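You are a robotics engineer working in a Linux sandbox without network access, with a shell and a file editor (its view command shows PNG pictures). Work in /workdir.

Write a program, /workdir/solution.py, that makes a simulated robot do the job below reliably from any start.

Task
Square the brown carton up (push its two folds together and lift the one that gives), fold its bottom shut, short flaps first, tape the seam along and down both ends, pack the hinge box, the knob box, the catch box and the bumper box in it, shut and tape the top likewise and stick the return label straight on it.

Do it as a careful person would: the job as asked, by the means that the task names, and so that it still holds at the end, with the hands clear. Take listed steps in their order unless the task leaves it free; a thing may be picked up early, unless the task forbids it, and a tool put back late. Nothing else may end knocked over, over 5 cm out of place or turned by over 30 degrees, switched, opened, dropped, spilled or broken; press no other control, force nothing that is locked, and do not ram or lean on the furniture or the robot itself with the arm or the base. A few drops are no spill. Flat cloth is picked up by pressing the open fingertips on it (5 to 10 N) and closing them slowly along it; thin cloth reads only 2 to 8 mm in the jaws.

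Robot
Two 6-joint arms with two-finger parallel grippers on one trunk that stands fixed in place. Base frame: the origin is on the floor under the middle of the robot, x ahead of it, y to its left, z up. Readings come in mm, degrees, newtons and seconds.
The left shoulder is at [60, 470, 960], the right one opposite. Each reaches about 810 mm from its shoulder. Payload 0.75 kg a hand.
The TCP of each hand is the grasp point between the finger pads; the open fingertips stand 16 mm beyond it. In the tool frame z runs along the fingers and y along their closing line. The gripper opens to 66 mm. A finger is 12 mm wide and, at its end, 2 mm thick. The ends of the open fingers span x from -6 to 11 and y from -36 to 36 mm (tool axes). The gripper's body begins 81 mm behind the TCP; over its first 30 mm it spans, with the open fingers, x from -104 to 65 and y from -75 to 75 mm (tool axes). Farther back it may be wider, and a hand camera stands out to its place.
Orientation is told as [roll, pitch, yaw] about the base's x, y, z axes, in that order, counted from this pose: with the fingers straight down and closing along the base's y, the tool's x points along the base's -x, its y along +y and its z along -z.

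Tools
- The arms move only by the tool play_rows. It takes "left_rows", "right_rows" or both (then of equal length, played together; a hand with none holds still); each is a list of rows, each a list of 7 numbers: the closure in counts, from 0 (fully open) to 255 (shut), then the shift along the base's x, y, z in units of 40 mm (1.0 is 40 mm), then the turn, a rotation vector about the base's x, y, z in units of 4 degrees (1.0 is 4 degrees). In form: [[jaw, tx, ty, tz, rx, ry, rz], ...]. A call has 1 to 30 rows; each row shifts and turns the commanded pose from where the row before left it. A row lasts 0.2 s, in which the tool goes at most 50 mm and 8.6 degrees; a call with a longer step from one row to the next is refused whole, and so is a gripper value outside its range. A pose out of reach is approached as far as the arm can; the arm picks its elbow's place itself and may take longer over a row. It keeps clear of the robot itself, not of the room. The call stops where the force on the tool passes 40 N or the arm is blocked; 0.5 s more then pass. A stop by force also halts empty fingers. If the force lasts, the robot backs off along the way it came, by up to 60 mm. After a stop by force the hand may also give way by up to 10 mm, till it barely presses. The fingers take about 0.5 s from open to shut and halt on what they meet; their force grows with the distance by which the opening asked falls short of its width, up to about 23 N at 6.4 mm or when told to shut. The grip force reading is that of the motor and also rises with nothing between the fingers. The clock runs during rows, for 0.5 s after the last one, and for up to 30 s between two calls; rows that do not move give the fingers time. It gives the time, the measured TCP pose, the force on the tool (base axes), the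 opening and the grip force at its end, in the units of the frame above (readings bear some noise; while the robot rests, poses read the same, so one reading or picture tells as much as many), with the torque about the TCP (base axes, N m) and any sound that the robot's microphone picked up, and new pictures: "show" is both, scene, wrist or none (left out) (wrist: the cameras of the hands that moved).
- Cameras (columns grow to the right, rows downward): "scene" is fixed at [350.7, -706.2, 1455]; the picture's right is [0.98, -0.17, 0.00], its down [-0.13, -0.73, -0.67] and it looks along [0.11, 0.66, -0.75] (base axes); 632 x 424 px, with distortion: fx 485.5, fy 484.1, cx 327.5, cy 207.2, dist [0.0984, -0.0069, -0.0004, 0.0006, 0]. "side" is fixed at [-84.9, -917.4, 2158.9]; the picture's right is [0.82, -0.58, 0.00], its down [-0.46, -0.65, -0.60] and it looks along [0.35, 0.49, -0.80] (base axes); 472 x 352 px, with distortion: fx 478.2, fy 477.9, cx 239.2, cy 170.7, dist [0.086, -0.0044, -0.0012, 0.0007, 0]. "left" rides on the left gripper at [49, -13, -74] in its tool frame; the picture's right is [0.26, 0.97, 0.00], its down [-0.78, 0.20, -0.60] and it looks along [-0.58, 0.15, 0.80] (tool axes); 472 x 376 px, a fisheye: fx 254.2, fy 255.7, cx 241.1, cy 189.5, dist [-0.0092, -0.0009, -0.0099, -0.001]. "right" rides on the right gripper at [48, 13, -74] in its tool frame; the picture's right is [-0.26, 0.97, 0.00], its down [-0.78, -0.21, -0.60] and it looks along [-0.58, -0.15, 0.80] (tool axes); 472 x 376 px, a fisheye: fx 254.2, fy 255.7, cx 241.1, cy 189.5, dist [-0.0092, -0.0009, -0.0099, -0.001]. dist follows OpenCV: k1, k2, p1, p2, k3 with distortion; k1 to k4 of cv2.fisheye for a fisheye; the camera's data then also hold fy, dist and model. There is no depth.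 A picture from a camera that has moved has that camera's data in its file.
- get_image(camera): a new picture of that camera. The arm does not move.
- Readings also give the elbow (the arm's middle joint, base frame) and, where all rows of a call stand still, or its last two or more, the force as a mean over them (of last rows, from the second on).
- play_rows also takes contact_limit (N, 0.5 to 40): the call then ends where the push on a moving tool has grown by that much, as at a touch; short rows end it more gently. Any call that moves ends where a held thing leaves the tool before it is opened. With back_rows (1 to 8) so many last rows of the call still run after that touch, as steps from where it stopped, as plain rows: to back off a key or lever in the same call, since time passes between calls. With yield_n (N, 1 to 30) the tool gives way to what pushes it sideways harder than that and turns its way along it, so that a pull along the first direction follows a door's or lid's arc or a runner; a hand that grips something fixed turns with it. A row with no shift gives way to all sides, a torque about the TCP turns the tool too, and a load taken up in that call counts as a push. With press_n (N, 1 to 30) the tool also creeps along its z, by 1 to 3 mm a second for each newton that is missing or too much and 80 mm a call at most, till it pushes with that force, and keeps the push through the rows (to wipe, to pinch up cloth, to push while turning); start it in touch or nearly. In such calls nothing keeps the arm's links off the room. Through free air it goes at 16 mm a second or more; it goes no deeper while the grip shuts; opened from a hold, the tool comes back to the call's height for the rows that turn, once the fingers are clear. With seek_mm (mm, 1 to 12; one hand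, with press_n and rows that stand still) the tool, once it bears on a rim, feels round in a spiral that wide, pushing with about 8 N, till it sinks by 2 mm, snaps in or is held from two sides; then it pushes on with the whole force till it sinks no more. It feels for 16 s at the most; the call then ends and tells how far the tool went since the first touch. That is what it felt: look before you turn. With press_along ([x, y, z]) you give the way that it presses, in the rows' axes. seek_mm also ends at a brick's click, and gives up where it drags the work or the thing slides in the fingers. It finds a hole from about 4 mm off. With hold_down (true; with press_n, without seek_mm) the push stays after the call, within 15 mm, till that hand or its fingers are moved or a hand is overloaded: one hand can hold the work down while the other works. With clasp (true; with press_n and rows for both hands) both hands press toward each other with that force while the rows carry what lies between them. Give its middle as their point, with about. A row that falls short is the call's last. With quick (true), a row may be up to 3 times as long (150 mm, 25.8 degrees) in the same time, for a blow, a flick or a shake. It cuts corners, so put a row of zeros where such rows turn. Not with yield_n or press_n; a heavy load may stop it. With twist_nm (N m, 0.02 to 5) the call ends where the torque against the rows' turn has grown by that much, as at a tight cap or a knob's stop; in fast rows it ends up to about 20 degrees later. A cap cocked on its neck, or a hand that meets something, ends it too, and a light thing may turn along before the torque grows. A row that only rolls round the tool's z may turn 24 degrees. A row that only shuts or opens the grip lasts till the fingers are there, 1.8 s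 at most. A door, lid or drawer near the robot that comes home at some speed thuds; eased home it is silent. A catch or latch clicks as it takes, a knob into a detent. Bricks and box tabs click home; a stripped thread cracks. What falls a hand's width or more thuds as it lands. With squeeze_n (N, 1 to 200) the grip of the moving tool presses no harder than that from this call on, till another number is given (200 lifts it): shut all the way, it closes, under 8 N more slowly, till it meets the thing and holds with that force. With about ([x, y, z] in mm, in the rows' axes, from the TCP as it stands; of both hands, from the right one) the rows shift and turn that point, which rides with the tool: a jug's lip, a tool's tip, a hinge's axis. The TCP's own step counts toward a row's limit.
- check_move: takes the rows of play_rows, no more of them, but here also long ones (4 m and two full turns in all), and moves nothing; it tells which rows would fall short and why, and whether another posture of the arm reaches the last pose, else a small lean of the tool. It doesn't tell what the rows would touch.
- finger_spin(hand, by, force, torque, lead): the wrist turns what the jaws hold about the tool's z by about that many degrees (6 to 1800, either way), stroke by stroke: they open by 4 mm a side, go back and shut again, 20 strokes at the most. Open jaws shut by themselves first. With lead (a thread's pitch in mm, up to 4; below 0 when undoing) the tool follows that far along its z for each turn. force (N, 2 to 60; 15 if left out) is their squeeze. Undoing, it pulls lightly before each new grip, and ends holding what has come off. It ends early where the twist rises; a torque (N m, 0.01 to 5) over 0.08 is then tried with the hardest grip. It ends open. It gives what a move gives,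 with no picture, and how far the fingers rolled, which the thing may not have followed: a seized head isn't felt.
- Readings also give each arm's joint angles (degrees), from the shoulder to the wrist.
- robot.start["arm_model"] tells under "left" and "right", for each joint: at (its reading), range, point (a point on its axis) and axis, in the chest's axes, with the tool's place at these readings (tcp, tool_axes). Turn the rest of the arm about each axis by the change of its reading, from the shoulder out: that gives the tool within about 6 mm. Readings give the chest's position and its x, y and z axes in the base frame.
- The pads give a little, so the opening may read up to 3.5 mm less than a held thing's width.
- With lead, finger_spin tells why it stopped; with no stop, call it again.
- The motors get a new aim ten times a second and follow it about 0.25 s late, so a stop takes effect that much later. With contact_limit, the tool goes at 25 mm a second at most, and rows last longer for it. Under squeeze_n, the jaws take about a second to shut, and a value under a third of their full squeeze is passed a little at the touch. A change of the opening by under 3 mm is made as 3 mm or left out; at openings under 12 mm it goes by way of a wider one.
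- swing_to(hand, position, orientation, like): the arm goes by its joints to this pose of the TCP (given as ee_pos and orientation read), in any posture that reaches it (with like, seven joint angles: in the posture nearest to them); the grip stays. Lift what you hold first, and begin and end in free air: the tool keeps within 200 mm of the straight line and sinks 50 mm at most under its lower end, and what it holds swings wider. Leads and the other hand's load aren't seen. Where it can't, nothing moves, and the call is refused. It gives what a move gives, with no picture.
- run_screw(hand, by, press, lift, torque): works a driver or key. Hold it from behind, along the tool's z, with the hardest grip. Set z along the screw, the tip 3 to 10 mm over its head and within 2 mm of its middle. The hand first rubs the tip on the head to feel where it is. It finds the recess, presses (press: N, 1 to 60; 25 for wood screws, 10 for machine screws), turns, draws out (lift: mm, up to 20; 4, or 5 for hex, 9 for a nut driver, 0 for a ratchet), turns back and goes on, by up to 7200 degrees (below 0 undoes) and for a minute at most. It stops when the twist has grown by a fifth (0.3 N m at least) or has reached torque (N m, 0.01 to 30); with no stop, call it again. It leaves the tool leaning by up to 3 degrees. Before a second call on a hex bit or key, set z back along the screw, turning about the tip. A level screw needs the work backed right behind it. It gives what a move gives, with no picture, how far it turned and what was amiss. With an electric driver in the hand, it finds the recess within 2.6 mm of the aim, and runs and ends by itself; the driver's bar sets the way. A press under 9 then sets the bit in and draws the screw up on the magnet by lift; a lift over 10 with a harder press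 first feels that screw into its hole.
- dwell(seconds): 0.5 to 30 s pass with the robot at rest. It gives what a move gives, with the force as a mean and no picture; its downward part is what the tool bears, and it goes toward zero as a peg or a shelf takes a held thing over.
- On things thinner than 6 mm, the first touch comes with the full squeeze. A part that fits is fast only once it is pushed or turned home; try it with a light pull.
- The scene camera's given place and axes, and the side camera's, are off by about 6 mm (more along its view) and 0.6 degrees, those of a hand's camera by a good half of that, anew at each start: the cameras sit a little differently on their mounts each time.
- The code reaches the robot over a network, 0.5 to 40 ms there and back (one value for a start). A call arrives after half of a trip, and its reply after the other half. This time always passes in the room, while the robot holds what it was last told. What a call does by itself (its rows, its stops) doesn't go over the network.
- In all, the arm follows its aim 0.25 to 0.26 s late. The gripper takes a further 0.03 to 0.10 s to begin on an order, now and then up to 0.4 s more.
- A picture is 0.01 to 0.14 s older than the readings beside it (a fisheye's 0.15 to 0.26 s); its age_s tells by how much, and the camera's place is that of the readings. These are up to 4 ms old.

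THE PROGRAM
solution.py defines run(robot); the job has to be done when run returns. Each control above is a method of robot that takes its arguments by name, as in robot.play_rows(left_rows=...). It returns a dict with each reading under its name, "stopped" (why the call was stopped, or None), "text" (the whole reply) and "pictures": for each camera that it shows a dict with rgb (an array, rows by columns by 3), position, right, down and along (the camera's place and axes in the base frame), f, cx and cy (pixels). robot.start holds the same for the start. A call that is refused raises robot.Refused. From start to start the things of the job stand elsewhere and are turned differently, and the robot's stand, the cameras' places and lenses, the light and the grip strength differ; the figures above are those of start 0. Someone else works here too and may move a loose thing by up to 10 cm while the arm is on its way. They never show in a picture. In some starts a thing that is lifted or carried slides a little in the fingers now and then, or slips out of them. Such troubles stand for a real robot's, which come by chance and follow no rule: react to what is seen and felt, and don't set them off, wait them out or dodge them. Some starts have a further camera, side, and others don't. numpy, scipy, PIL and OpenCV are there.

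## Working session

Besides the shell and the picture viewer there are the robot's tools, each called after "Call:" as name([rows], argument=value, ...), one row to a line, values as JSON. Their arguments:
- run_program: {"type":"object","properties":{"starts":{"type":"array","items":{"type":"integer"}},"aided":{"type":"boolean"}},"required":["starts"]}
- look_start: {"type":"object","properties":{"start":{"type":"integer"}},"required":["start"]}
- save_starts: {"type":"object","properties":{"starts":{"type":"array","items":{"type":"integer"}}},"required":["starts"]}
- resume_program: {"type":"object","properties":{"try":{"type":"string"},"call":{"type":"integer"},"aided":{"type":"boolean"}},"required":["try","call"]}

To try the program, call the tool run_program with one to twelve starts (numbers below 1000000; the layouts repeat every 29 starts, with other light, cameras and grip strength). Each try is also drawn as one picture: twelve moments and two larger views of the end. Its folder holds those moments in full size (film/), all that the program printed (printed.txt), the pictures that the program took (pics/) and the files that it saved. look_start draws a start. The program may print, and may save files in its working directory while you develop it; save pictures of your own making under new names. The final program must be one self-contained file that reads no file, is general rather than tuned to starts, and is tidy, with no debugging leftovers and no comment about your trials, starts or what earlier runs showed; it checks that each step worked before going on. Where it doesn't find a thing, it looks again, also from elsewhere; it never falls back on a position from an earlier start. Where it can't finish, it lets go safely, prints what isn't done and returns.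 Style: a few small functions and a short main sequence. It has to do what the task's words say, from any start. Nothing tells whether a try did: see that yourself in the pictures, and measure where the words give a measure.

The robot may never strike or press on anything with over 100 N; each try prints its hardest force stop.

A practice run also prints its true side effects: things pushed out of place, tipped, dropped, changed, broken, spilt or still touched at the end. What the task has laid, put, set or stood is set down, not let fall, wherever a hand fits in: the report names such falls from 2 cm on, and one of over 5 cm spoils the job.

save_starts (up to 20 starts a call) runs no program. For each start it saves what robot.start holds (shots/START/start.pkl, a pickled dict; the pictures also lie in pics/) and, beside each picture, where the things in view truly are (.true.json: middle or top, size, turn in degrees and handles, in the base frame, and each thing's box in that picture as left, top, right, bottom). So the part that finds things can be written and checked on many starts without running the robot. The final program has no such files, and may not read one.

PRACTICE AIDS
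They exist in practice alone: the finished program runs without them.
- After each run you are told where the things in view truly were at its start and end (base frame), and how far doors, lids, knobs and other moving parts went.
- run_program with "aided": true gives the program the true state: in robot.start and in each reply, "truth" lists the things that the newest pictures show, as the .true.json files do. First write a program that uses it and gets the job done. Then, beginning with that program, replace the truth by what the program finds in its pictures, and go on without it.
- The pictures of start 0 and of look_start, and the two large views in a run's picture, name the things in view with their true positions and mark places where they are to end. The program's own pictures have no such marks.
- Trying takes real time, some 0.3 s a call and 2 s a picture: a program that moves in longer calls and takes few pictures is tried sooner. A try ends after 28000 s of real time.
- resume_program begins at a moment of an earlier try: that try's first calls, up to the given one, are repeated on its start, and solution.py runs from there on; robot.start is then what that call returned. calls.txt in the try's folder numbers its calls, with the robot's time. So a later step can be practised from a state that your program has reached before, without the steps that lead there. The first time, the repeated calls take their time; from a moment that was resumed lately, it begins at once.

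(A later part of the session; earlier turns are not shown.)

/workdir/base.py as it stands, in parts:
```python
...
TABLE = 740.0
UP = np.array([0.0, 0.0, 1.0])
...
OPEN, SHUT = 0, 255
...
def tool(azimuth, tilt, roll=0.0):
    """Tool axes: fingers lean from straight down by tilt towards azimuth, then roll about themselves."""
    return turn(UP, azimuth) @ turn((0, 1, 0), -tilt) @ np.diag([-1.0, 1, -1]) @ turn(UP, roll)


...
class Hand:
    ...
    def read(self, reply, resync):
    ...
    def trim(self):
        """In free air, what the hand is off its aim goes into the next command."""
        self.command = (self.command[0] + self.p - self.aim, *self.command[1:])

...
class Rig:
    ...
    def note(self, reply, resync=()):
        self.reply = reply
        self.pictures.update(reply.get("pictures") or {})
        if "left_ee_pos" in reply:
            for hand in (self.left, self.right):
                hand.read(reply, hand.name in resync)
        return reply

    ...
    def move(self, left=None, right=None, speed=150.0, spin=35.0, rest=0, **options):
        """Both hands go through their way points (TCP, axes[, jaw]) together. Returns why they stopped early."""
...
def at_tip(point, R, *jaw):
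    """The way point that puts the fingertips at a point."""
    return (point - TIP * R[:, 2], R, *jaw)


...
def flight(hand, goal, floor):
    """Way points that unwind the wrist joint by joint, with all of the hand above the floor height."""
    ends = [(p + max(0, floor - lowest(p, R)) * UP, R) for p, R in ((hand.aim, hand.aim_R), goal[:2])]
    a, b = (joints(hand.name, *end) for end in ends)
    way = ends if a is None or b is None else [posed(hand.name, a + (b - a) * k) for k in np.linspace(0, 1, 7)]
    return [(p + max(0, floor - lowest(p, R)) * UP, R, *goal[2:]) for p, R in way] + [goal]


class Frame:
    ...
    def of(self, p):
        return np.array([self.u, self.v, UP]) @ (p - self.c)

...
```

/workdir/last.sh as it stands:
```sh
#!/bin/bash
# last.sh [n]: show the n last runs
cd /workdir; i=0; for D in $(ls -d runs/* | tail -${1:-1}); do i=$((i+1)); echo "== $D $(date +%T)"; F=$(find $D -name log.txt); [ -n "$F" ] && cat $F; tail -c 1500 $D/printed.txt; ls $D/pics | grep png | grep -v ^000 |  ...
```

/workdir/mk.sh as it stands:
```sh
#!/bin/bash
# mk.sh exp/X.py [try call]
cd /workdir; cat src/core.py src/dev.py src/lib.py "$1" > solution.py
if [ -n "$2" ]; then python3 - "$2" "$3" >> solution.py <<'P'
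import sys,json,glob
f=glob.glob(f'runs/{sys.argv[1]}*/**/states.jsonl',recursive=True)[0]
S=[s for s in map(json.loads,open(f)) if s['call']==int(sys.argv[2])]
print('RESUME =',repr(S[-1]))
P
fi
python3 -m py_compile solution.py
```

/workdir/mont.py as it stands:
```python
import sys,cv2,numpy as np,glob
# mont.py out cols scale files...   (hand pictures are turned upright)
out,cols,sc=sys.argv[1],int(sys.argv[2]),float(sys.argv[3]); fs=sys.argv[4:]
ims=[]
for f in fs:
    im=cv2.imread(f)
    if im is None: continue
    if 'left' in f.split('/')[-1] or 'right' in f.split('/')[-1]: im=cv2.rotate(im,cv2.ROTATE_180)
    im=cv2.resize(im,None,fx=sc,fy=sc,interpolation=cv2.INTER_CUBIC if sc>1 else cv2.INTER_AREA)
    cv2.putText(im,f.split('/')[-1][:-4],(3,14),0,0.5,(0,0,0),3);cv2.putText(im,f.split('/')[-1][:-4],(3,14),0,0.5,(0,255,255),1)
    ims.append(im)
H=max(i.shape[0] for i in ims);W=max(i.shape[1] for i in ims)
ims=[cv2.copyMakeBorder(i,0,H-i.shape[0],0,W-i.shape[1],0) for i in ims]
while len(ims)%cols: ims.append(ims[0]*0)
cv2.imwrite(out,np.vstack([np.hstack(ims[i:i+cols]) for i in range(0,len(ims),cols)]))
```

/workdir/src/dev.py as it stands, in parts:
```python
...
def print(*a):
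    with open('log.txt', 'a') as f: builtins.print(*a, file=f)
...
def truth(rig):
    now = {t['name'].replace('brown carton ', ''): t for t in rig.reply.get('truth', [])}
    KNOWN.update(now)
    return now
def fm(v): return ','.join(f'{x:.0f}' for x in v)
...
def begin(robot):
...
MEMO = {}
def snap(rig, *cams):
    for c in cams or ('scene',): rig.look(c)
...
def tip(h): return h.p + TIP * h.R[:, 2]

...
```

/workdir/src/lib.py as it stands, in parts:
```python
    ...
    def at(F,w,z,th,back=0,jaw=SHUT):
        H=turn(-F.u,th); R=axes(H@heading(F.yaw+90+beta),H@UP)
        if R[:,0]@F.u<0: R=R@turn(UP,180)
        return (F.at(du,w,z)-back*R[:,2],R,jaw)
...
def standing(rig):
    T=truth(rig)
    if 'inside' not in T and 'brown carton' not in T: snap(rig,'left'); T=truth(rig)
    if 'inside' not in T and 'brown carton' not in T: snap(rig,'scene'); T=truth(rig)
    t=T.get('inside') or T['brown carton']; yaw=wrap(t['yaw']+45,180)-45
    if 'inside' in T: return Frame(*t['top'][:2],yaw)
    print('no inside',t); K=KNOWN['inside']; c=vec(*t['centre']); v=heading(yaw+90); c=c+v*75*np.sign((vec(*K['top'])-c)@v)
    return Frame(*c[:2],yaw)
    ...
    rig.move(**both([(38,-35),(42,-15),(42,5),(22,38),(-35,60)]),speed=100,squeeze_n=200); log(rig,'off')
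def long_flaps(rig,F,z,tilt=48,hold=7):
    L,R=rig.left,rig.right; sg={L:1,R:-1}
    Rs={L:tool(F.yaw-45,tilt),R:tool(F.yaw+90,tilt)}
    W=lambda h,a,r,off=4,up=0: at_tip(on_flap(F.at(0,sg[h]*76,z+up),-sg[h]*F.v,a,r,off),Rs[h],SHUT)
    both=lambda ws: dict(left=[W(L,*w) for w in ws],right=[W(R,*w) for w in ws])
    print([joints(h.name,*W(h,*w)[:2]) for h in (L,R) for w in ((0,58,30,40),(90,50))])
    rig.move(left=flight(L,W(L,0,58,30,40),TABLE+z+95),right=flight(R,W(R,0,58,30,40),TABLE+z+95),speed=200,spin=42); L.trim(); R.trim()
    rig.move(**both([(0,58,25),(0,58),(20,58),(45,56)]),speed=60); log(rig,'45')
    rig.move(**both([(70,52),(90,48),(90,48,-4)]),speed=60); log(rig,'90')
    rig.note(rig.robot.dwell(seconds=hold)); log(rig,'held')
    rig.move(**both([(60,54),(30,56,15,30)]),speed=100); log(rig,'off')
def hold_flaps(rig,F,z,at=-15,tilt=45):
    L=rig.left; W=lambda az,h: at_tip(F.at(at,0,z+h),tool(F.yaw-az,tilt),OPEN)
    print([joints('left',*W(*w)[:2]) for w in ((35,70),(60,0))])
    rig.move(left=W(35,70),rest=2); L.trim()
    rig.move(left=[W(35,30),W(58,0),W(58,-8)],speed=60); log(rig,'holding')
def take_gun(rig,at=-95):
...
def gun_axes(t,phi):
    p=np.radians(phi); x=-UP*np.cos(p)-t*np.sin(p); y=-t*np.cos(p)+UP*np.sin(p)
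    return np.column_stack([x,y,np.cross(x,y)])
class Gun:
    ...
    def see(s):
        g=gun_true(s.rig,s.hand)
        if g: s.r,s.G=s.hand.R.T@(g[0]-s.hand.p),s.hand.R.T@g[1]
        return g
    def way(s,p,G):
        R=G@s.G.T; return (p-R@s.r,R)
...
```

```bash
cd /workdir; ./last.sh
```

```text
== runs/038_start6 20:08:59
stand 14.0 10 30
[at flap] #41 r: tip 409,-94,894 e 0,-0,2 F -1,-3,2 w66 | lw=91 carton:506,-75,742 y-80 inside:462,-83,819 y-80
[pinched] #42 r: tip 415,-93,916 e 4,-0,4 F 1,1,-1 w3 | Kbf=-22 lw=90 carton:510,-71,749 y-83 t3 inside:468,-80,827 y-83
[hanging] #43 r: tip 411,-106,1030 e 2,-2,0 F -5,-4,-4 w2 | Kbf=-8 lw=88 carton:295,-162,898 y-48 t70 inside:342,-129,965 y-48
[down] #44 r: tip 463,-55,962 e 2,-2,1 F -4,-4,-1 w2 | Kbf=9 lw=88 carton:329,-131,876 y-48 t89 inside:389,-84,922 y-48
[off] #46 r: tip 462,-71,1012 e 3,-3,-1 F 2,2,-2 w32 | lw=86 carton:322,-123,866 y-51 t90 inside:382,-75,911 y-51
[over] #48 l: tip 321,-1,872 e 1,-2,4 F 1,-1,6 w62 | r: tip 439,-148,873 e -5,4,6 F -1,1,5 w62 | Kbf=-2 lbf=126 lw=88 rbf=115 carton:323,-124,866 y-52 t90 inside:383,-77,911 y-52
[pinched] #49 l: tip 322,1,864 e 2,-1,3 F 4,-7,-0 w41 | r: tip 440,-148,866 e -5,4,4 F 0,3,0 w41 | Kbf=-2 lbf=142 lw=87 rbf=135 carton:321,-121,867 y-52 t90 inside:381,-74,911 y-52
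[held] #50 l: tip 320,3,864 e 0,1,2 F 1,-1,-1 w24 | r: tip 446,-155,865 e 1,-3,4 F 2,1,-0 w24 | Kbf=-2 lbf=158 lw=87 rbf=157 carton:322,-122,868 y-51 t90 inside:381,-74,913 y-51
[off] #51 l: tip 273,61,960 e 1,0,-2 F 3,-6,1 w66 | r: tip 492,-212,964 e 0,-2,2 F -6,-2,-2 w66 | Kbf=-2 lbf=102 lw=87 rbf=102 carton:321,-120,866 y-52 t90 inside:382,-72,911 y-52
[array([-37.,  38.,  53., -44.,  68.,  69.]), array([-45.,  38.,  71., -50.,  50.,  78.]), array([ 64., -15., 126., -40.,  31.,  54.]), array([ 58.,   7., 121., -69.,  16.,  82.])]
[45] #53 l: tip 443,-27,964 e 30,20,5 F 11,-1,2 w0 | r: tip 349,-96,957 e -2,0,-2 F -7,-10,2 w0 | Kbf=31 Ktf=4 fbf=13 lbf=102 lw=87 rbf=101 carton:356,-112,866 y-46 t90 inside:411,-58,911 y-46
[90] #54 l: tip 401,-58,917 e -3,-4,4 F 1,-1,6 w0 | r: tip 362,-88,918 e 2,1,4 F -2,-1,6 w0 | Kbf=82 ftf=-2 lbf=96 lw=88 rbf=95 carton:381,-101,866 y-40 t90 inside:430,-42,911 y-40
[held] #55 l: tip 401,-58,915 e -3,-3,2 F 2,-1,4 w0 | r: tip 362,-88,917 e 2,1,4 F -3,-1,7 w0 | Kbf=84 ftf=-2 lbf=95 lw=88 rbf=94 carton:381,-101,866 y-40 t90 inside:430,-42,911 y-40
[off] #56 l: tip 430,-37,1003 e -0,-3,-0 F 1,-1,-4 w0 | r: tip 335,-107,1003 e 1,2,-1 F 0,1,-3 w0 | Kbf=47 Ktf=2 lbf=95 lw=88 rbf=94 carton:380,-102,866 y-40 t90 inside:429,-43,911 y-40
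[gun] #60 r: tip 538,-529,754 e 1,2,-1 F -3,1,4 w22 | Kbf=47 Ktf=2 lbf=95 lw=88 rbf=94 carton:380,-102,866 y-40 t90 inside:429,-43,911 y-40
[array([-48.,  26.,  76., -30.,  40.,  43.]), array([-43.,  39.,  68., -46.,  56.,  79.])]
[holding] #66 l: tip 418,-34,919 e 0,-0,8 F 0,-0,8 w66 | r: tip 409,-413,1131 e 1,-1,-7 F 4,-1,-2 w22 | Kbf=90 lbf=95 lw=87 rbf=94 carton:383,-105,866 y-41 t90 inside:433,-47,911 y-41
   roller 235,-298,150 fwd 5 side -4 yaw -5 | read 235,-298,150 aim 233,-293,158 F 3,2,-2
[hang] #67 Kbf=90 lbf=95 lw=87 rbf=94 carton:383,-105,866 y-41 t90 inside:433,-47,911 y-41
   roller -140,-30,135 fwd -2 side -6 yaw -0 | read -140,-30,135 aim -144,-25,147 F 4,-6,-8
[hover] #68 Kbf=90 lbf=95 lw=87 rbf=94 carton:383,-105,866 y-41 t90 inside:433,-47,911 y-41
   roller -122,-9,117 fwd 2 side -2 yaw -0 | read -123,-10,116 aim -106,-0,121 F -6,8,-2
[wall] #69 Kbf=90 lbf=95 lw=87 rbf=94 carton:383,-105,866 y-41 t90 inside:433,-47,911 y-41
   roller -121,-4,176 fwd 2 side -1 yaw 0 | read -119,-6,175 aim -106,-0,174 F 1,-7,-8
[up] #70 Kbf=90 lbf=95 lw=87 rbf=94 carton:383,-105,866 y-41 t90 inside:433,-47,911 y-41
   roller -126,-3,187 fwd 11 side 0 yaw 1 | read -111,-10,183 aim -70,0,181 F -8,9,2
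[top] #71 Kbf=90 lbf=95 lw=87 rbf=94 carton:383,-105,866 y-41 t90 inside:433,-47,911 y-41
[aside] #72 l: tip 458,2,920 e -0,-2,11 F 1,-1,8 w0 | Kbf=90 Ktf=3 lbf=95 lw=88 rbf=94 carton:400,-71,866 y-51 t90 inside:459,-22,911 y-51
   roller 92,23,204 fwd 29 side 5 yaw -3 | read 104,-7,180 aim 95,-0,181 F -5,-7,-8
[along] #73 Kbf=90 Ktf=2 lbf=95 lw=88 rbf=94 carton:400,-71,866 y-51 t90 inside:459,-22,911 y-51
   roller 104,24,189 fwd 50 side 4 yaw -5 | read 101,-5,159 aim 102,0,159 F 6,6,2
[corner] #74 Kbf=90 Ktf=2 lbf=95 lw=88 rbf=94 carton:400,-71,866 y-51 t90 inside:459,-22,911 y-51
   roller 81,33,190 fwd 57 side 5 yaw -7 | read 89,-0,142 aim 100,-0,119 F 8,7,4
[down] #75 Kbf=90 Ktf=2 lbf=95 lw=88 rbf=94 carton:400,-71,866 y-51 t90 inside:459,-22,911 y-51
   roller 58,36,190 fwd 42 side 7 yaw -6 | read 89,3,144 aim 104,0,115 F 6,4,8
[cut] #76 Kbf=90 Ktf=3 lbf=95 lw=88 rbf=95 carton:400,-71,866 y-51 t90 inside:459,-22,911 y-51
   roller 149,-161,226 fwd 2 side 8 yaw -2 | read 169,-203,214 aim 170,-200,209 F 3,5,-1
[off] #77 Kbf=90 Ktf=3 lbf=95 lw=88 rbf=96 carton:400,-70,866 y-51 t90 inside:459,-22,911 y-51
047_scene 086_left 087_scene 088_scene 089_scene 090_scene 092_scene 093_scene 094_scene 095_scene 096_scene 097_left 097_scene 
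```

```bash
cd /workdir; python3 mont.py v/m.png 3 0.9 P/087_scene.png P/088* P/089* P/090* P/092* P/094* P/097_l* P/097_s*  runs/038_start6/film/04*
```

```text
(no output)
```

View /workdir/v/m.png

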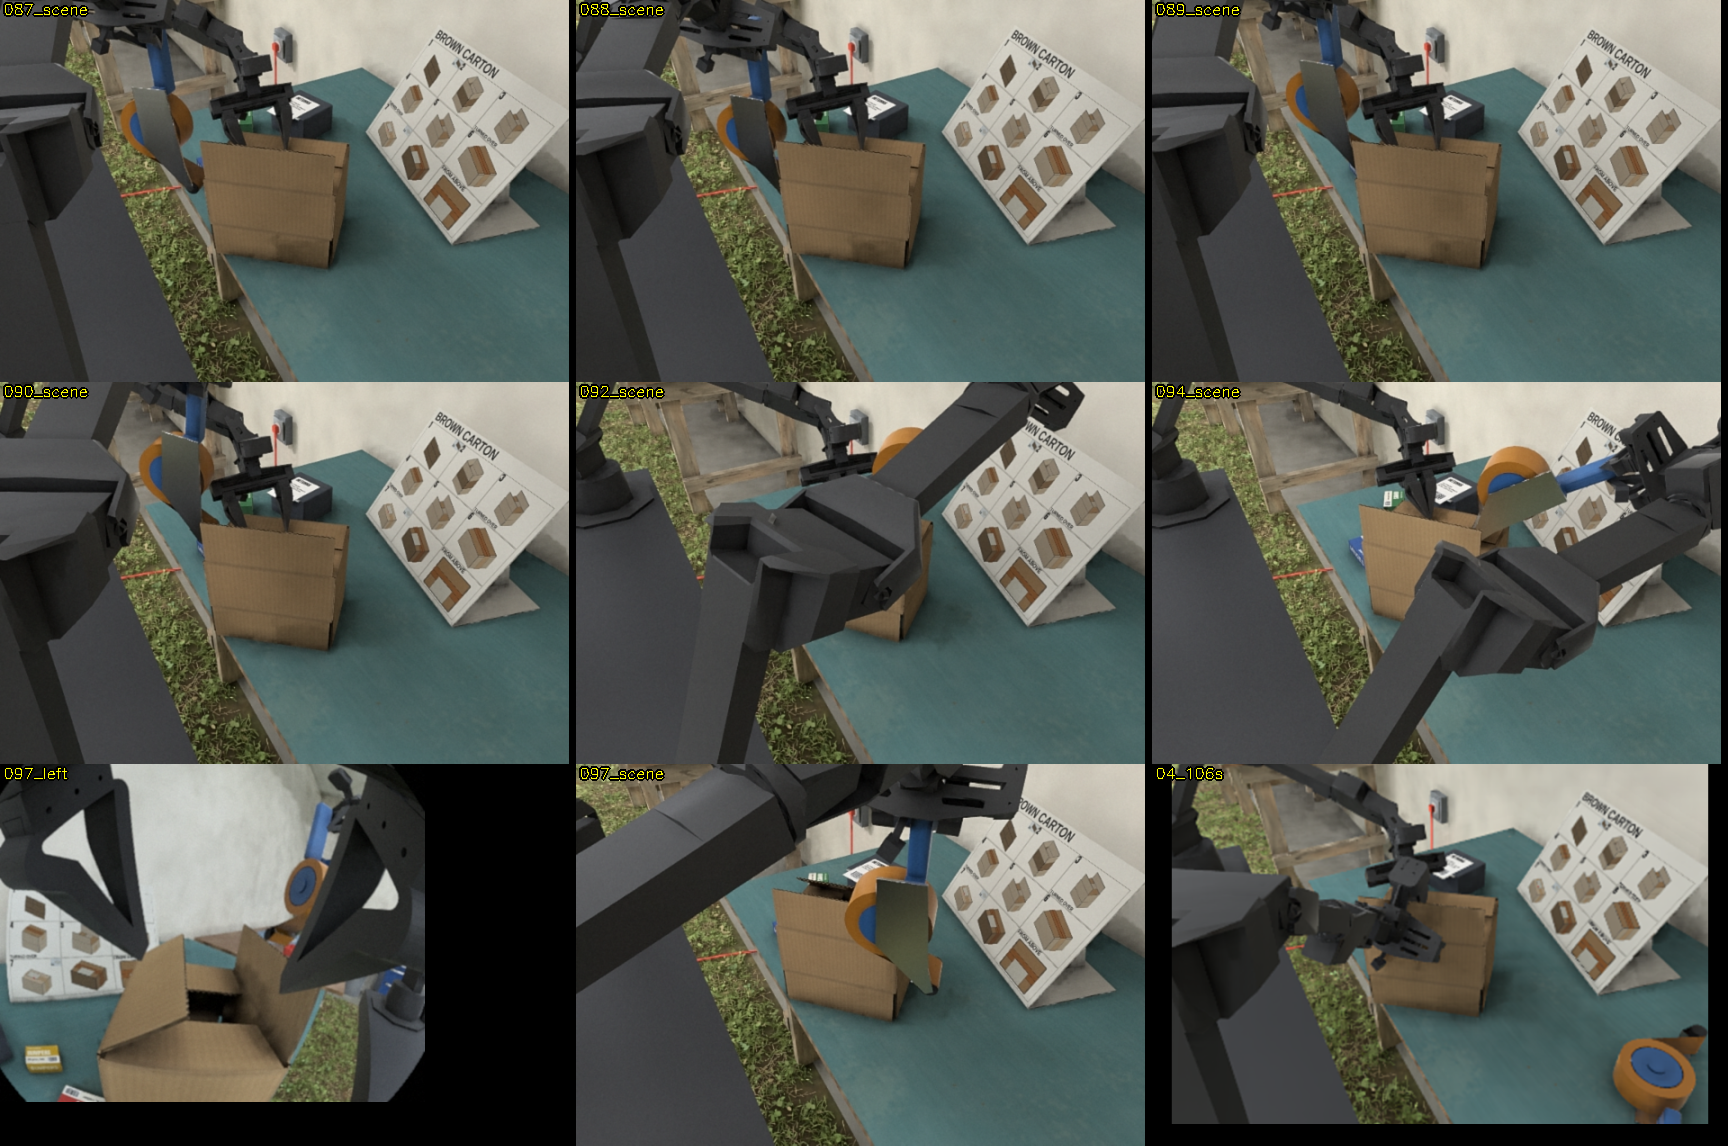

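```bash
cd /workdir; cat > exp/g1.py <<'E'
def run(robot):
    rig=begin(robot); L,R=rig.left,rig.right
    F=standing(rig); z=177.3; sg={L:1,R:-1}
    Rs={L:tool(F.yaw-45,45),R:tool(F.yaw+90,42)}
    W=lambda h,d,up: at_tip(F.at(0,sg[h]*(76-d),z+up),Rs[h],SHUT)
    def tell(tag):
        G=standing(rig); T=truth(rig); a=lambda n:T.get(n+' bottom flap',{}).get('now')
        print(tag,'L',fm(G.of(tip(L))),fm(F.of(L.p)-F.of(L.aim)),'R',fm(G.of(tip(R))),fm(F.of(R.p)-F.of(R.aim)),'F',fm(F.of(F.c+L.force)),fm(F.of(F.c+R.force)),'carton',fm(F.of(G.c)),round(G.yaw-F.yaw),a('back'),a('front'),T.get('brown carton',{}).get('tilt'))
    rig.move(left=flight(L,W(L,-25,95),TABLE+z+95),right=flight(R,W(R,-25,95),TABLE+z+95),speed=200,spin=42)
    rig.move(left=W(L,-20,60),right=W(R,-20,60),speed=60); L.trim(); R.trim()
    for dl,dr,h in ((-4,-4,60),(12,8,60),(24,20,59),(34,32,57),(44,44,54),(52,54,50),(52,56,35),(50,56,15),(48,56,-3)):
        rig.move(left=W(L,dl,h),right=W(R,dr,h),speed=50); tell((dl,dr,h))
    rig.note(rig.robot.dwell(seconds=7)); tell('held')
    rig.move(left=[W(L,45,35),W(L,15,85)],right=[W(R,50,35),W(R,20,85)],speed=100); tell('off')
E
./mk.sh exp/g1.py 038_start6 51
```

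```text
(no output)
```

Call:
resume_program(try="038_start6", call=51, aided=true)

```text
start 6: the program ran to its end; ended at 113 s after 13 calls; force stops 0; side effects: none; picture: runs/039_start6/film.png
truly, at the start (base frame, mm): brown carton middle [493.0, -78.0, 742.0], turned -79.0 degrees; hinge box middle [391.0, 192.0, 755.0], turned 93.0 degrees; brown carton inside top [450.0, -86.0, 818.0], turned -79.0 degrees; knob box middle [530.0, 343.0, 760.0], turned -116.0 degrees; catch box middle [477.0, 127.0, 754.0], turned 36.0 degrees; bumper box middle [597.0, 144.0, 752.0], turned -108.0 degrees; return label middle [637.0, 261.0, 815.0], turned -75.0 degrees; brown carton front bottom flap middle [406.0, -94.0, 742.0], turned to 0.0 degrees (shut 90.0, open 0.0); brown carton left bottom flap middle [404.0, -59.0, 748.0], turned to 0.0 degrees (shut 90.0, open 0.0); brown carton back bottom flap middle [434.0, -242.0, 751.0], turned to 0.0 degrees (shut 90.0, open 0.0); label feeder middle [663.0, 268.0, 777.0], turned -75.0 degrees; brown carton right bottom flap middle [444.0, -275.0, 744.0], turned to -0.0 degrees (shut 90.0, open 0.0); brown carton left wall middle [487.0, -43.0, 748.0], turned to 2.0 degrees (shut 90.0, open 0.0); brown carton back wall middle [521.0, -225.0, 751.0], turned to 178.0 degrees (shut 90.0, open 0.0); brown carton right wall middle [528.0, -260.0, 744.0], turned to 2.0 degrees (shut 90.0, open 0.0); brown carton left top flap middle [570.0, -28.0, 748.0], turned to 0.0 degrees (shut 90.0, open 0.0)
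truly, at the end (base frame, mm): brown carton middle [377.0, -86.0, 866.0], turned -47.0 degrees; hinge box middle [391.0, 192.0, 755.0], turned 93.0 degrees; brown carton inside top [433.0, -34.0, 911.0], turned -47.0 degrees; knob box middle [530.0, 343.0, 760.0], turned -116.0 degrees; catch box middle [477.0, 127.0, 754.0], turned 36.0 degrees; bumper box middle [597.0, 144.0, 752.0], turned -108.0 degrees; return label middle [637.0, 261.0, 815.0], turned -75.0 degrees; brown carton front bottom flap middle [377.0, -87.0, 955.0], turned to -0.3 degrees (shut 90.0, open 0.0); brown carton back bottom flap middle [485.0, 7.0, 954.0], turned to 17.4 degrees (shut 90.0, open 0.0); brown carton left bottom flap middle [383.0, 17.0, 909.0], turned to 96.5 degrees (shut 90.0, open 0.0); brown carton right bottom flap middle [487.0, -89.0, 909.0], turned to 96.7 degrees (shut 90.0, open 0.0); brown carton back wall middle [493.0, 15.0, 866.0], turned to 92.6 degrees (shut 90.0, open 0.0); brown carton left wall middle [358.0, 45.0, 866.0], turned to 87.4 degrees (shut 90.0, open 0.0); brown carton right wall middle [512.0, -117.0, 866.0], turned to 87.4 degrees (shut 90.0, open 0.0); brown carton front top flap middle [377.0, -86.0, 778.0], turned to 0.1 degrees (shut 90.0, open 0.0); brown carton back top flap middle [493.0, 14.0, 778.0], turned to 1.3 degrees (shut 90.0, open 0.0)
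truly, parts that move: brown carton front bottom flap turns from 90 (shut) to 0 (open) degrees: 0 at the start, -1.5 to 13.6 on the way, -0.3 at the end; brown carton left bottom flap turns from 90 (shut) to 0 (open) degrees: 0 at the start, 0 to 157.6 on the way, 96.5 at the end; brown carton back bottom flap turns from 90 (shut) to 0 (open) degrees: 0 at the start, -22.4 to 34 on the way, 17.4 at the end; brown carton right bottom flap turns from 90 (shut) to 0 (open) degrees: -0 at the start, -0 to 156.6 on the way, 96.7 at the end; brown carton left wall turns from 90 (shut) to 0 (open) degrees: 2 at the start, 2 to 91.1 on the way, 87.4 at the end; brown carton back wall turns from 90 (shut) to 0 (open) degrees: 178 at the start, 88.9 to 178 on the way, 92.6 at the end; brown carton right wall turns from 90 (shut) to 0 (open) degrees: 2 at the start, 2 to 91.1 on the way, 87.4 at the end; brown carton left top flap turns from 90 (shut) to 0 (open) degrees: 0 at the start, 0 to 0 on the way, -0 at the end
```

```bash
cd /workdir; ./last.sh
```

```text
== runs/039_start6 20:12:55
(-4, -4, 60) L 0,79,239 0,-1,2 R -0,-79,237 -0,1,0 F 11,3,1 1,-5,0 carton 0,0,0 0 -0.1 0.5 90
(12, 8, 60) L 1,72,239 0,13,2 R -7,-73,235 0,-0,-2 F 10,5,0 1,-7,0 carton 3,5,0 3 6.1 4.6 90
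(24, 20, 59) L 2,64,238 1,25,2 R -9,-70,233 -0,-1,-3 F 9,6,0 2,-10,0 carton 4,13,0 4 12.1 9.0 90
(34, 32, 57) L 1,56,237 2,34,3 R -10,-66,232 -0,-1,-2 F 9,8,-0 2,-12,2 carton 5,21,0 4 18.3 13.6 90
(44, 44, 54) L 1,37,233 2,37,1 R -11,-66,229 -1,-1,-2 F 11,8,0 1,-11,2 carton 4,33,0 5 33.8 13.6 90
(52, 54, 50) L -3,-16,231 2,19,4 R -13,-81,226 1,-0,-1 F 9,2,0 2,-5,0 carton 3,60,0 7 17.8 -0.3 90
(52, 56, 35) L -7,-38,216 1,-2,4 R -12,-79,212 1,1,-0 F 0,1,3 0,1,2 carton 3,61,0 7 17.8 -0.3 90
(50, 56, 15) L -7,-37,196 1,-2,4 R -12,-79,191 1,2,-1 F 1,-0,2 1,1,2 carton 3,61,0 7 17.8 -0.3 90
(48, 56, -3) L -6,-50,187 2,-4,13 R -12,-91,173 1,2,-1 F 1,0,8 0,-0,2 carton 2,74,0 7 31.7 -0.3 93
held L -6,-51,186 2,-4,12 R -12,-94,172 1,1,-3 F 1,-1,9 0,-1,1 carton 1,75,0 7 34.0 -0.3 93
off L 0,-4,263 2,-2,1 R -10,-118,258 2,2,-4 F -1,-0,-3 0,2,-4 carton 1,64,0 5 17.4 -0.3 90
ls: cannot access 'runs/039_start6/pics': No such file or directory
```

```bash
cd /workdir; python3 - <<'E'
s=open('src/lib.py').read()
a=s.index('def long_flaps'); b=s.index('def hold_flaps')
s=s[:a]+'''def long_flaps(rig,F,z,hold=7):
    L,R=rig.left,rig.right; sg={L:1,R:-1}
    Rs={L:tool(F.yaw-45,45),R:tool(F.yaw+90,42)}
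    W=lambda h,d,up: at_tip(F.at(0,sg[h]*(76-d),z+up),Rs[h],SHUT)
    both=lambda l,r: dict(left=[W(L,*w) for w in l],right=[W(R,*w) for w in r])
    def tell(tag):
        G=standing(rig); T=truth(rig); a=lambda n:T.get(n+' bottom flap' if z>150 else n+' top flap',{}).get('now')
        print(tag,'L',fm(G.of(tip(L))),fm(F.of(L.p)-F.of(L.aim)),'R',fm(G.of(tip(R))),fm(F.of(R.p)-F.of(R.aim)),'F',fm(F.of(F.c+L.force)),fm(F.of(F.c+R.force)),'carton',fm(F.of(G.c)),round(G.yaw-F.yaw),a('back'),a('front'),T.get('brown carton',{}).get('tilt'))
    rig.move(left=flight(L,W(L,-30,95),TABLE+z+95),right=flight(R,W(R,-30,95),TABLE+z+95),speed=200,spin=42)
    rig.move(**both([(-25,-3)],[(-20,62)]),speed=100); L.trim(); R.trim()
    rig.move(**both([(-4,-3),(22,-3),(14,-3)],[(-4,62),(16,61),(42,54)]),speed=50); tell('near')
    rig.move(**both([(-22,-3),(-22,62),(-10,62),(-4,62)],[(10,62),(-20,50),(-20,-3),(-4,-3)]),speed=100); tell('swap')
    for d in (45,55,65,75):
        rig.move(**both([(d,58)],[(-4,-3)]),speed=50); tell(d)
        if F.of(tip(L))[1]<76-28: break
    rig.move(**both([(40,56),(40,56),(40,56),(52,48),(52,25),(48,-4)],[(-20,-3),(-20,62),(15,62),(44,48),(48,25),(48,-4)]),speed=80); tell('shut')
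    rig.note(rig.robot.dwell(seconds=hold)); tell('held')
    rig.move(**both([(45,35),(15,85)],[(45,35),(15,85)]),speed=100); tell('off')
'''+s[b:]
open('src/lib.py','w').write(s)
E
cat > exp/g1.py <<'E'
def run(robot):
    rig=begin(robot); L,R=rig.left,rig.right
    F=standing(rig); long_flaps(rig,F,177.3); F=standing(rig)
    MEMO['gun']=[601,-462,769,37]
    rig.move(left=at_tip(F.at(-90,60,280),tool(F.yaw-35,45),OPEN),right=(R.aim-60*F.v+60*UP,R.aim_R))
    take_gun(rig); hold_flaps(rig,F,179); F=standing(rig); Z=179
    MEMO['gy']=-np.sign(R.R[:,1]@F.u); snap(rig,'left'); gun=Gun(rig,R); gun.tell('hang',F)
    P=lambda s,z,phi,w=0: gun.way(F.at(s,w,Z+z),gun_axes(F.u,phi))
    rig.move(right=[P(-60,30,0,-190),P(-165,20,0,-150),P(-165,-20,0)],speed=150,show='scene'); R.trim(); gun.see(); gun.tell('hover',F)
    rig.move(right=[P(-140,-58,0),P(-106,-58,0)],speed=60,show='scene'); gun.tell('wall',F)
    for s,z in ((-96,-56),(-86,-54),(-76,-52),(-66,-50)):
        rig.move(right=P(s,z,0),speed=60); gun.tell('press',F)
    rig.move(right=P(-66,-25,0),speed=50,show='scene'); gun.tell('up',F)
E
./mk.sh exp/g1.py 038_start6 51
```

```text
(no output)
```

Call:
resume_program(try="038_start6", call=51, aided=true)

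```text
start 6: the program ran to its end; ended at 152 s after 29 calls; force stops 0; side effects: return carton back bottom is still touched; return carton front bottom is still touched; return gun is still touched; picture: runs/040_start6/film.png
truly, at the start (base frame, mm): brown carton middle [493.0, -78.0, 742.0], turned -79.0 degrees; hinge box middle [391.0, 192.0, 755.0], turned 93.0 degrees; brown carton inside top [450.0, -86.0, 818.0], turned -79.0 degrees; knob box middle [530.0, 343.0, 760.0], turned -116.0 degrees; catch box middle [477.0, 127.0, 754.0], turned 36.0 degrees; bumper box middle [597.0, 144.0, 752.0], turned -108.0 degrees; return label middle [637.0, 261.0, 815.0], turned -75.0 degrees; brown carton front bottom flap middle [406.0, -94.0, 742.0], turned to 0.0 degrees (shut 90.0, open 0.0); brown carton left bottom flap middle [404.0, -59.0, 748.0], turned to 0.0 degrees (shut 90.0, open 0.0); brown carton back bottom flap middle [434.0, -242.0, 751.0], turned to 0.0 degrees (shut 90.0, open 0.0); label feeder middle [663.0, 268.0, 777.0], turned -75.0 degrees; brown carton right bottom flap middle [444.0, -275.0, 744.0], turned to -0.0 degrees (shut 90.0, open 0.0); brown carton left wall middle [487.0, -43.0, 748.0], turned to 2.0 degrees (shut 90.0, open 0.0); brown carton back wall middle [521.0, -225.0, 751.0], turned to 178.0 degrees (shut 90.0, open 0.0); brown carton right wall middle [528.0, -260.0, 744.0], turned to 2.0 degrees (shut 90.0, open 0.0); brown carton left top flap middle [570.0, -28.0, 748.0], turned to 0.0 degrees (shut 90.0, open 0.0)
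truly, at the end (base frame, mm): brown carton middle [334.0, -143.0, 866.0], turned -49.0 degrees; hinge box middle [391.0, 192.0, 755.0], turned 93.0 degrees; brown carton inside top [392.0, -93.0, 911.0], turned -49.0 degrees; knob box middle [530.0, 343.0, 760.0], turned -116.0 degrees; catch box middle [477.0, 127.0, 754.0], turned 36.0 degrees; bumper box middle [597.0, 144.0, 752.0], turned -108.0 degrees; return label middle [637.0, 261.0, 815.0], turned -75.0 degrees; brown carton back bottom flap middle [425.0, -72.0, 918.0], turned to 88.2 degrees (shut 90.0, open 0.0); brown carton left bottom flap middle [344.0, -41.0, 910.0], turned to 94.9 degrees (shut 90.0, open 0.0); brown carton front bottom flap middle [363.0, -118.0, 918.0], turned to 89.2 degrees (shut 90.0, open 0.0); brown carton back wall middle [454.0, -47.0, 866.0], turned to 92.5 degrees (shut 90.0, open 0.0); brown carton right bottom flap middle [444.0, -150.0, 910.0], turned to 94.1 degrees (shut 90.0, open 0.0); brown carton left wall middle [321.0, -11.0, 866.0], turned to 87.5 degrees (shut 90.0, open 0.0); blue tape gun middle [280.0, 16.0, 1034.0], turned 162.0 degrees; brown carton right wall middle [467.0, -179.0, 866.0], turned to 87.5 degrees (shut 90.0, open 0.0); brown carton back top flap middle [453.0, -48.0, 778.0], turned to 1.1 degrees (shut 90.0, open 0.0)
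truly, parts that move: brown carton front bottom flap turns from 90 (shut) to 0 (open) degrees: 0 at the start, -1.4 to 90.5 on the way, 89.2 at the end; brown carton left bottom flap turns from 90 (shut) to 0 (open) degrees: 0 at the start, 0 to 102.4 on the way, 94.9 at the end; brown carton back bottom flap turns from 90 (shut) to 0 (open) degrees: 0 at the start, -1.6 to 88.3 on the way, 88.2 at the end; brown carton right bottom flap turns from 90 (shut) to 0 (open) degrees: -0 at the start, -0 to 102.5 on the way, 94.1 at the end; brown carton left wall turns from 90 (shut) to 0 (open) degrees: 2 at the start, 2 to 89 on the way, 87.5 at the end; brown carton back wall turns from 90 (shut) to 0 (open) degrees: 178 at the start, 91 to 178 on the way, 92.5 at the end; brown carton right wall turns from 90 (shut) to 0 (open) degrees: 2 at the start, 2 to 89 on the way, 87.5 at the end; brown carton left top flap turns from 90 (shut) to 0 (open) degrees: 0 at the start, 0 to 0 on the way, -0 at the end
```

```bash
cd /workdir; ./last.sh | cut -c1-200
```

```text
== runs/040_start6 20:16:02
near L 6,78,174 2,31,-0 R -19,-49,229 -0,-1,-2 F -8,4,0 2,-11,2 carton 10,16,0 10 4.8 30.4 90
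swap L 3,74,238 2,1,-1 R -26,-84,174 1,-0,-0 F 9,3,0 1,-4,1 carton 12,7,0 10 1.8 11.4 87
45 L 0,60,238 3,29,3 R -24,-78,174 1,0,-0 F 8,7,2 2,-8,-0 carton 13,2,0 9 12.2 11.4 84
55 L 1,56,239 4,35,4 R -24,-78,174 1,0,-0 F 8,7,2 2,-7,1 carton 12,1,0 9 15.3 11.4 83
65 L 1,51,240 4,39,5 R -23,-77,174 1,0,-1 F 6,7,3 2,-6,1 carton 11,-0,0 9 19.0 11.4 82
75 L 0,44,240 5,42,5 R -21,-78,173 1,-0,-1 F 8,9,2 1,-9,-0 carton 11,-0,0 8 24.7 11.4 80
shut L -0,42,195 7,14,21 R -18,-21,189 -7,6,16 F 5,2,12 -2,-4,16 carton 10,-0,0 3 61.9 90.4 90
held L -0,40,189 7,11,15 R -19,-21,189 -7,6,16 F 6,2,10 -1,-3,16 carton 10,-0,0 3 73.2 90.5 90
off L -5,69,255 2,1,-7 R -15,-52,260 0,2,-2 F 1,-1,-3 -0,3,-2 carton 11,-6,0 4 40.5 52.7 90
[gun] #66 r: tip 538,-529,752 e 1,2,-3 F -2,0,6 w22 | Kbf=40 fbf=53 lbf=95 lw=89 rbf=94 carton:327,-136,866 y-48 t90 inside:384,-85,911 y-48
[array([-53.,  28.,  72., -31.,  43.,  46.]), array([-48.,  42.,  61., -45.,  60.,  78.])]
[holding] #72 l: tip 374,-77,922 e -0,-3,11 F -2,2,9 w66 | r: tip 409,-412,1131 e 1,0,-7 F 4,-1,-3 w22 | Kbf=87 fbf=88 lbf=95 lw=87 rbf=94 carton:328,-136,866 y-49 t90 inside:386,-86,911 y-49
   roller 273,-204,151 fwd 5 side -5 yaw 4 | read 273,-204,151 aim 271,-200,158 F 3,2,-3
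[hang] #73 Kbf=87 fbf=88 lbf=95 lw=87 rbf=94 carton:328,-136,866 y-49 t90 inside:386,-86,911 y-49
   roller -136,-32,137 fwd -3 side -7 yaw -2 | read -136,-32,137 aim -140,-28,147 F 4,-5,-7
[hover] #74 Kbf=88 fbf=89 lbf=95 lw=87 rbf=94 carton:328,-136,866 y-49 t90 inside:386,-86,911 y-49
   roller -122,-6,118 fwd 2 side -1 yaw -1 | read -123,-9,117 aim -106,-0,121 F -9,6,-3
[wall] #75 Kbf=88 fbf=89 lbf=95 lw=87 rbf=94 carton:328,-136,866 y-49 t90 inside:386,-86,911 y-49
   roller -121,-8,119 fwd 3 side -1 yaw -2 | read -120,-11,117 aim -96,-0,123 F -8,7,-2
[press] #76 Kbf=88 fbf=89 lbf=95 lw=87 rbf=94 carton:328,-136,866 y-49 t90 inside:386,-86,911 y-49
   roller -121,-8,120 fwd 5 side -1 yaw -2 | read -114,-11,119 aim -86,-0,125 F -9,7,-2
[press] #77 Kbf=88 fbf=89 lbf=95 lw=87 rbf=94 carton:328,-136,866 y-49 t90 inside:386,-86,911 y-49
   roller -113,-9,121 fwd 5 side -1 yaw -0 | read -103,-11,121 aim -76,-0,127 F -9,7,-2
[press] #78 Kbf=88 fbf=89 lbf=95 lw=87 rbf=94 carton:334,-143,866 y-49 t90 inside:392,-93,911 y-49
   roller -113,-10,122 fwd 6 side -1 yaw -0 | read -101,-14,121 aim -66,0,129 F -10,7,-3
[press] #79 Kbf=88 fbf=89 lbf=95 lw=87 rbf=94 carton:334,-143,866 y-49 t90 inside:392,-93,911 y-49
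   roller -113,-25,148 fwd 7 side -5 yaw -3 | read -97,-11,148 aim -66,0,154 F -3,1,-8
[up] #80 Kbf=88 fbf=89 lbf=95 lw=88 rbf=94 carton:334,-143,866 y-49 t90 inside:392,-93,911 y-49
097_left 098_scene 099_scene 104_scene 
```

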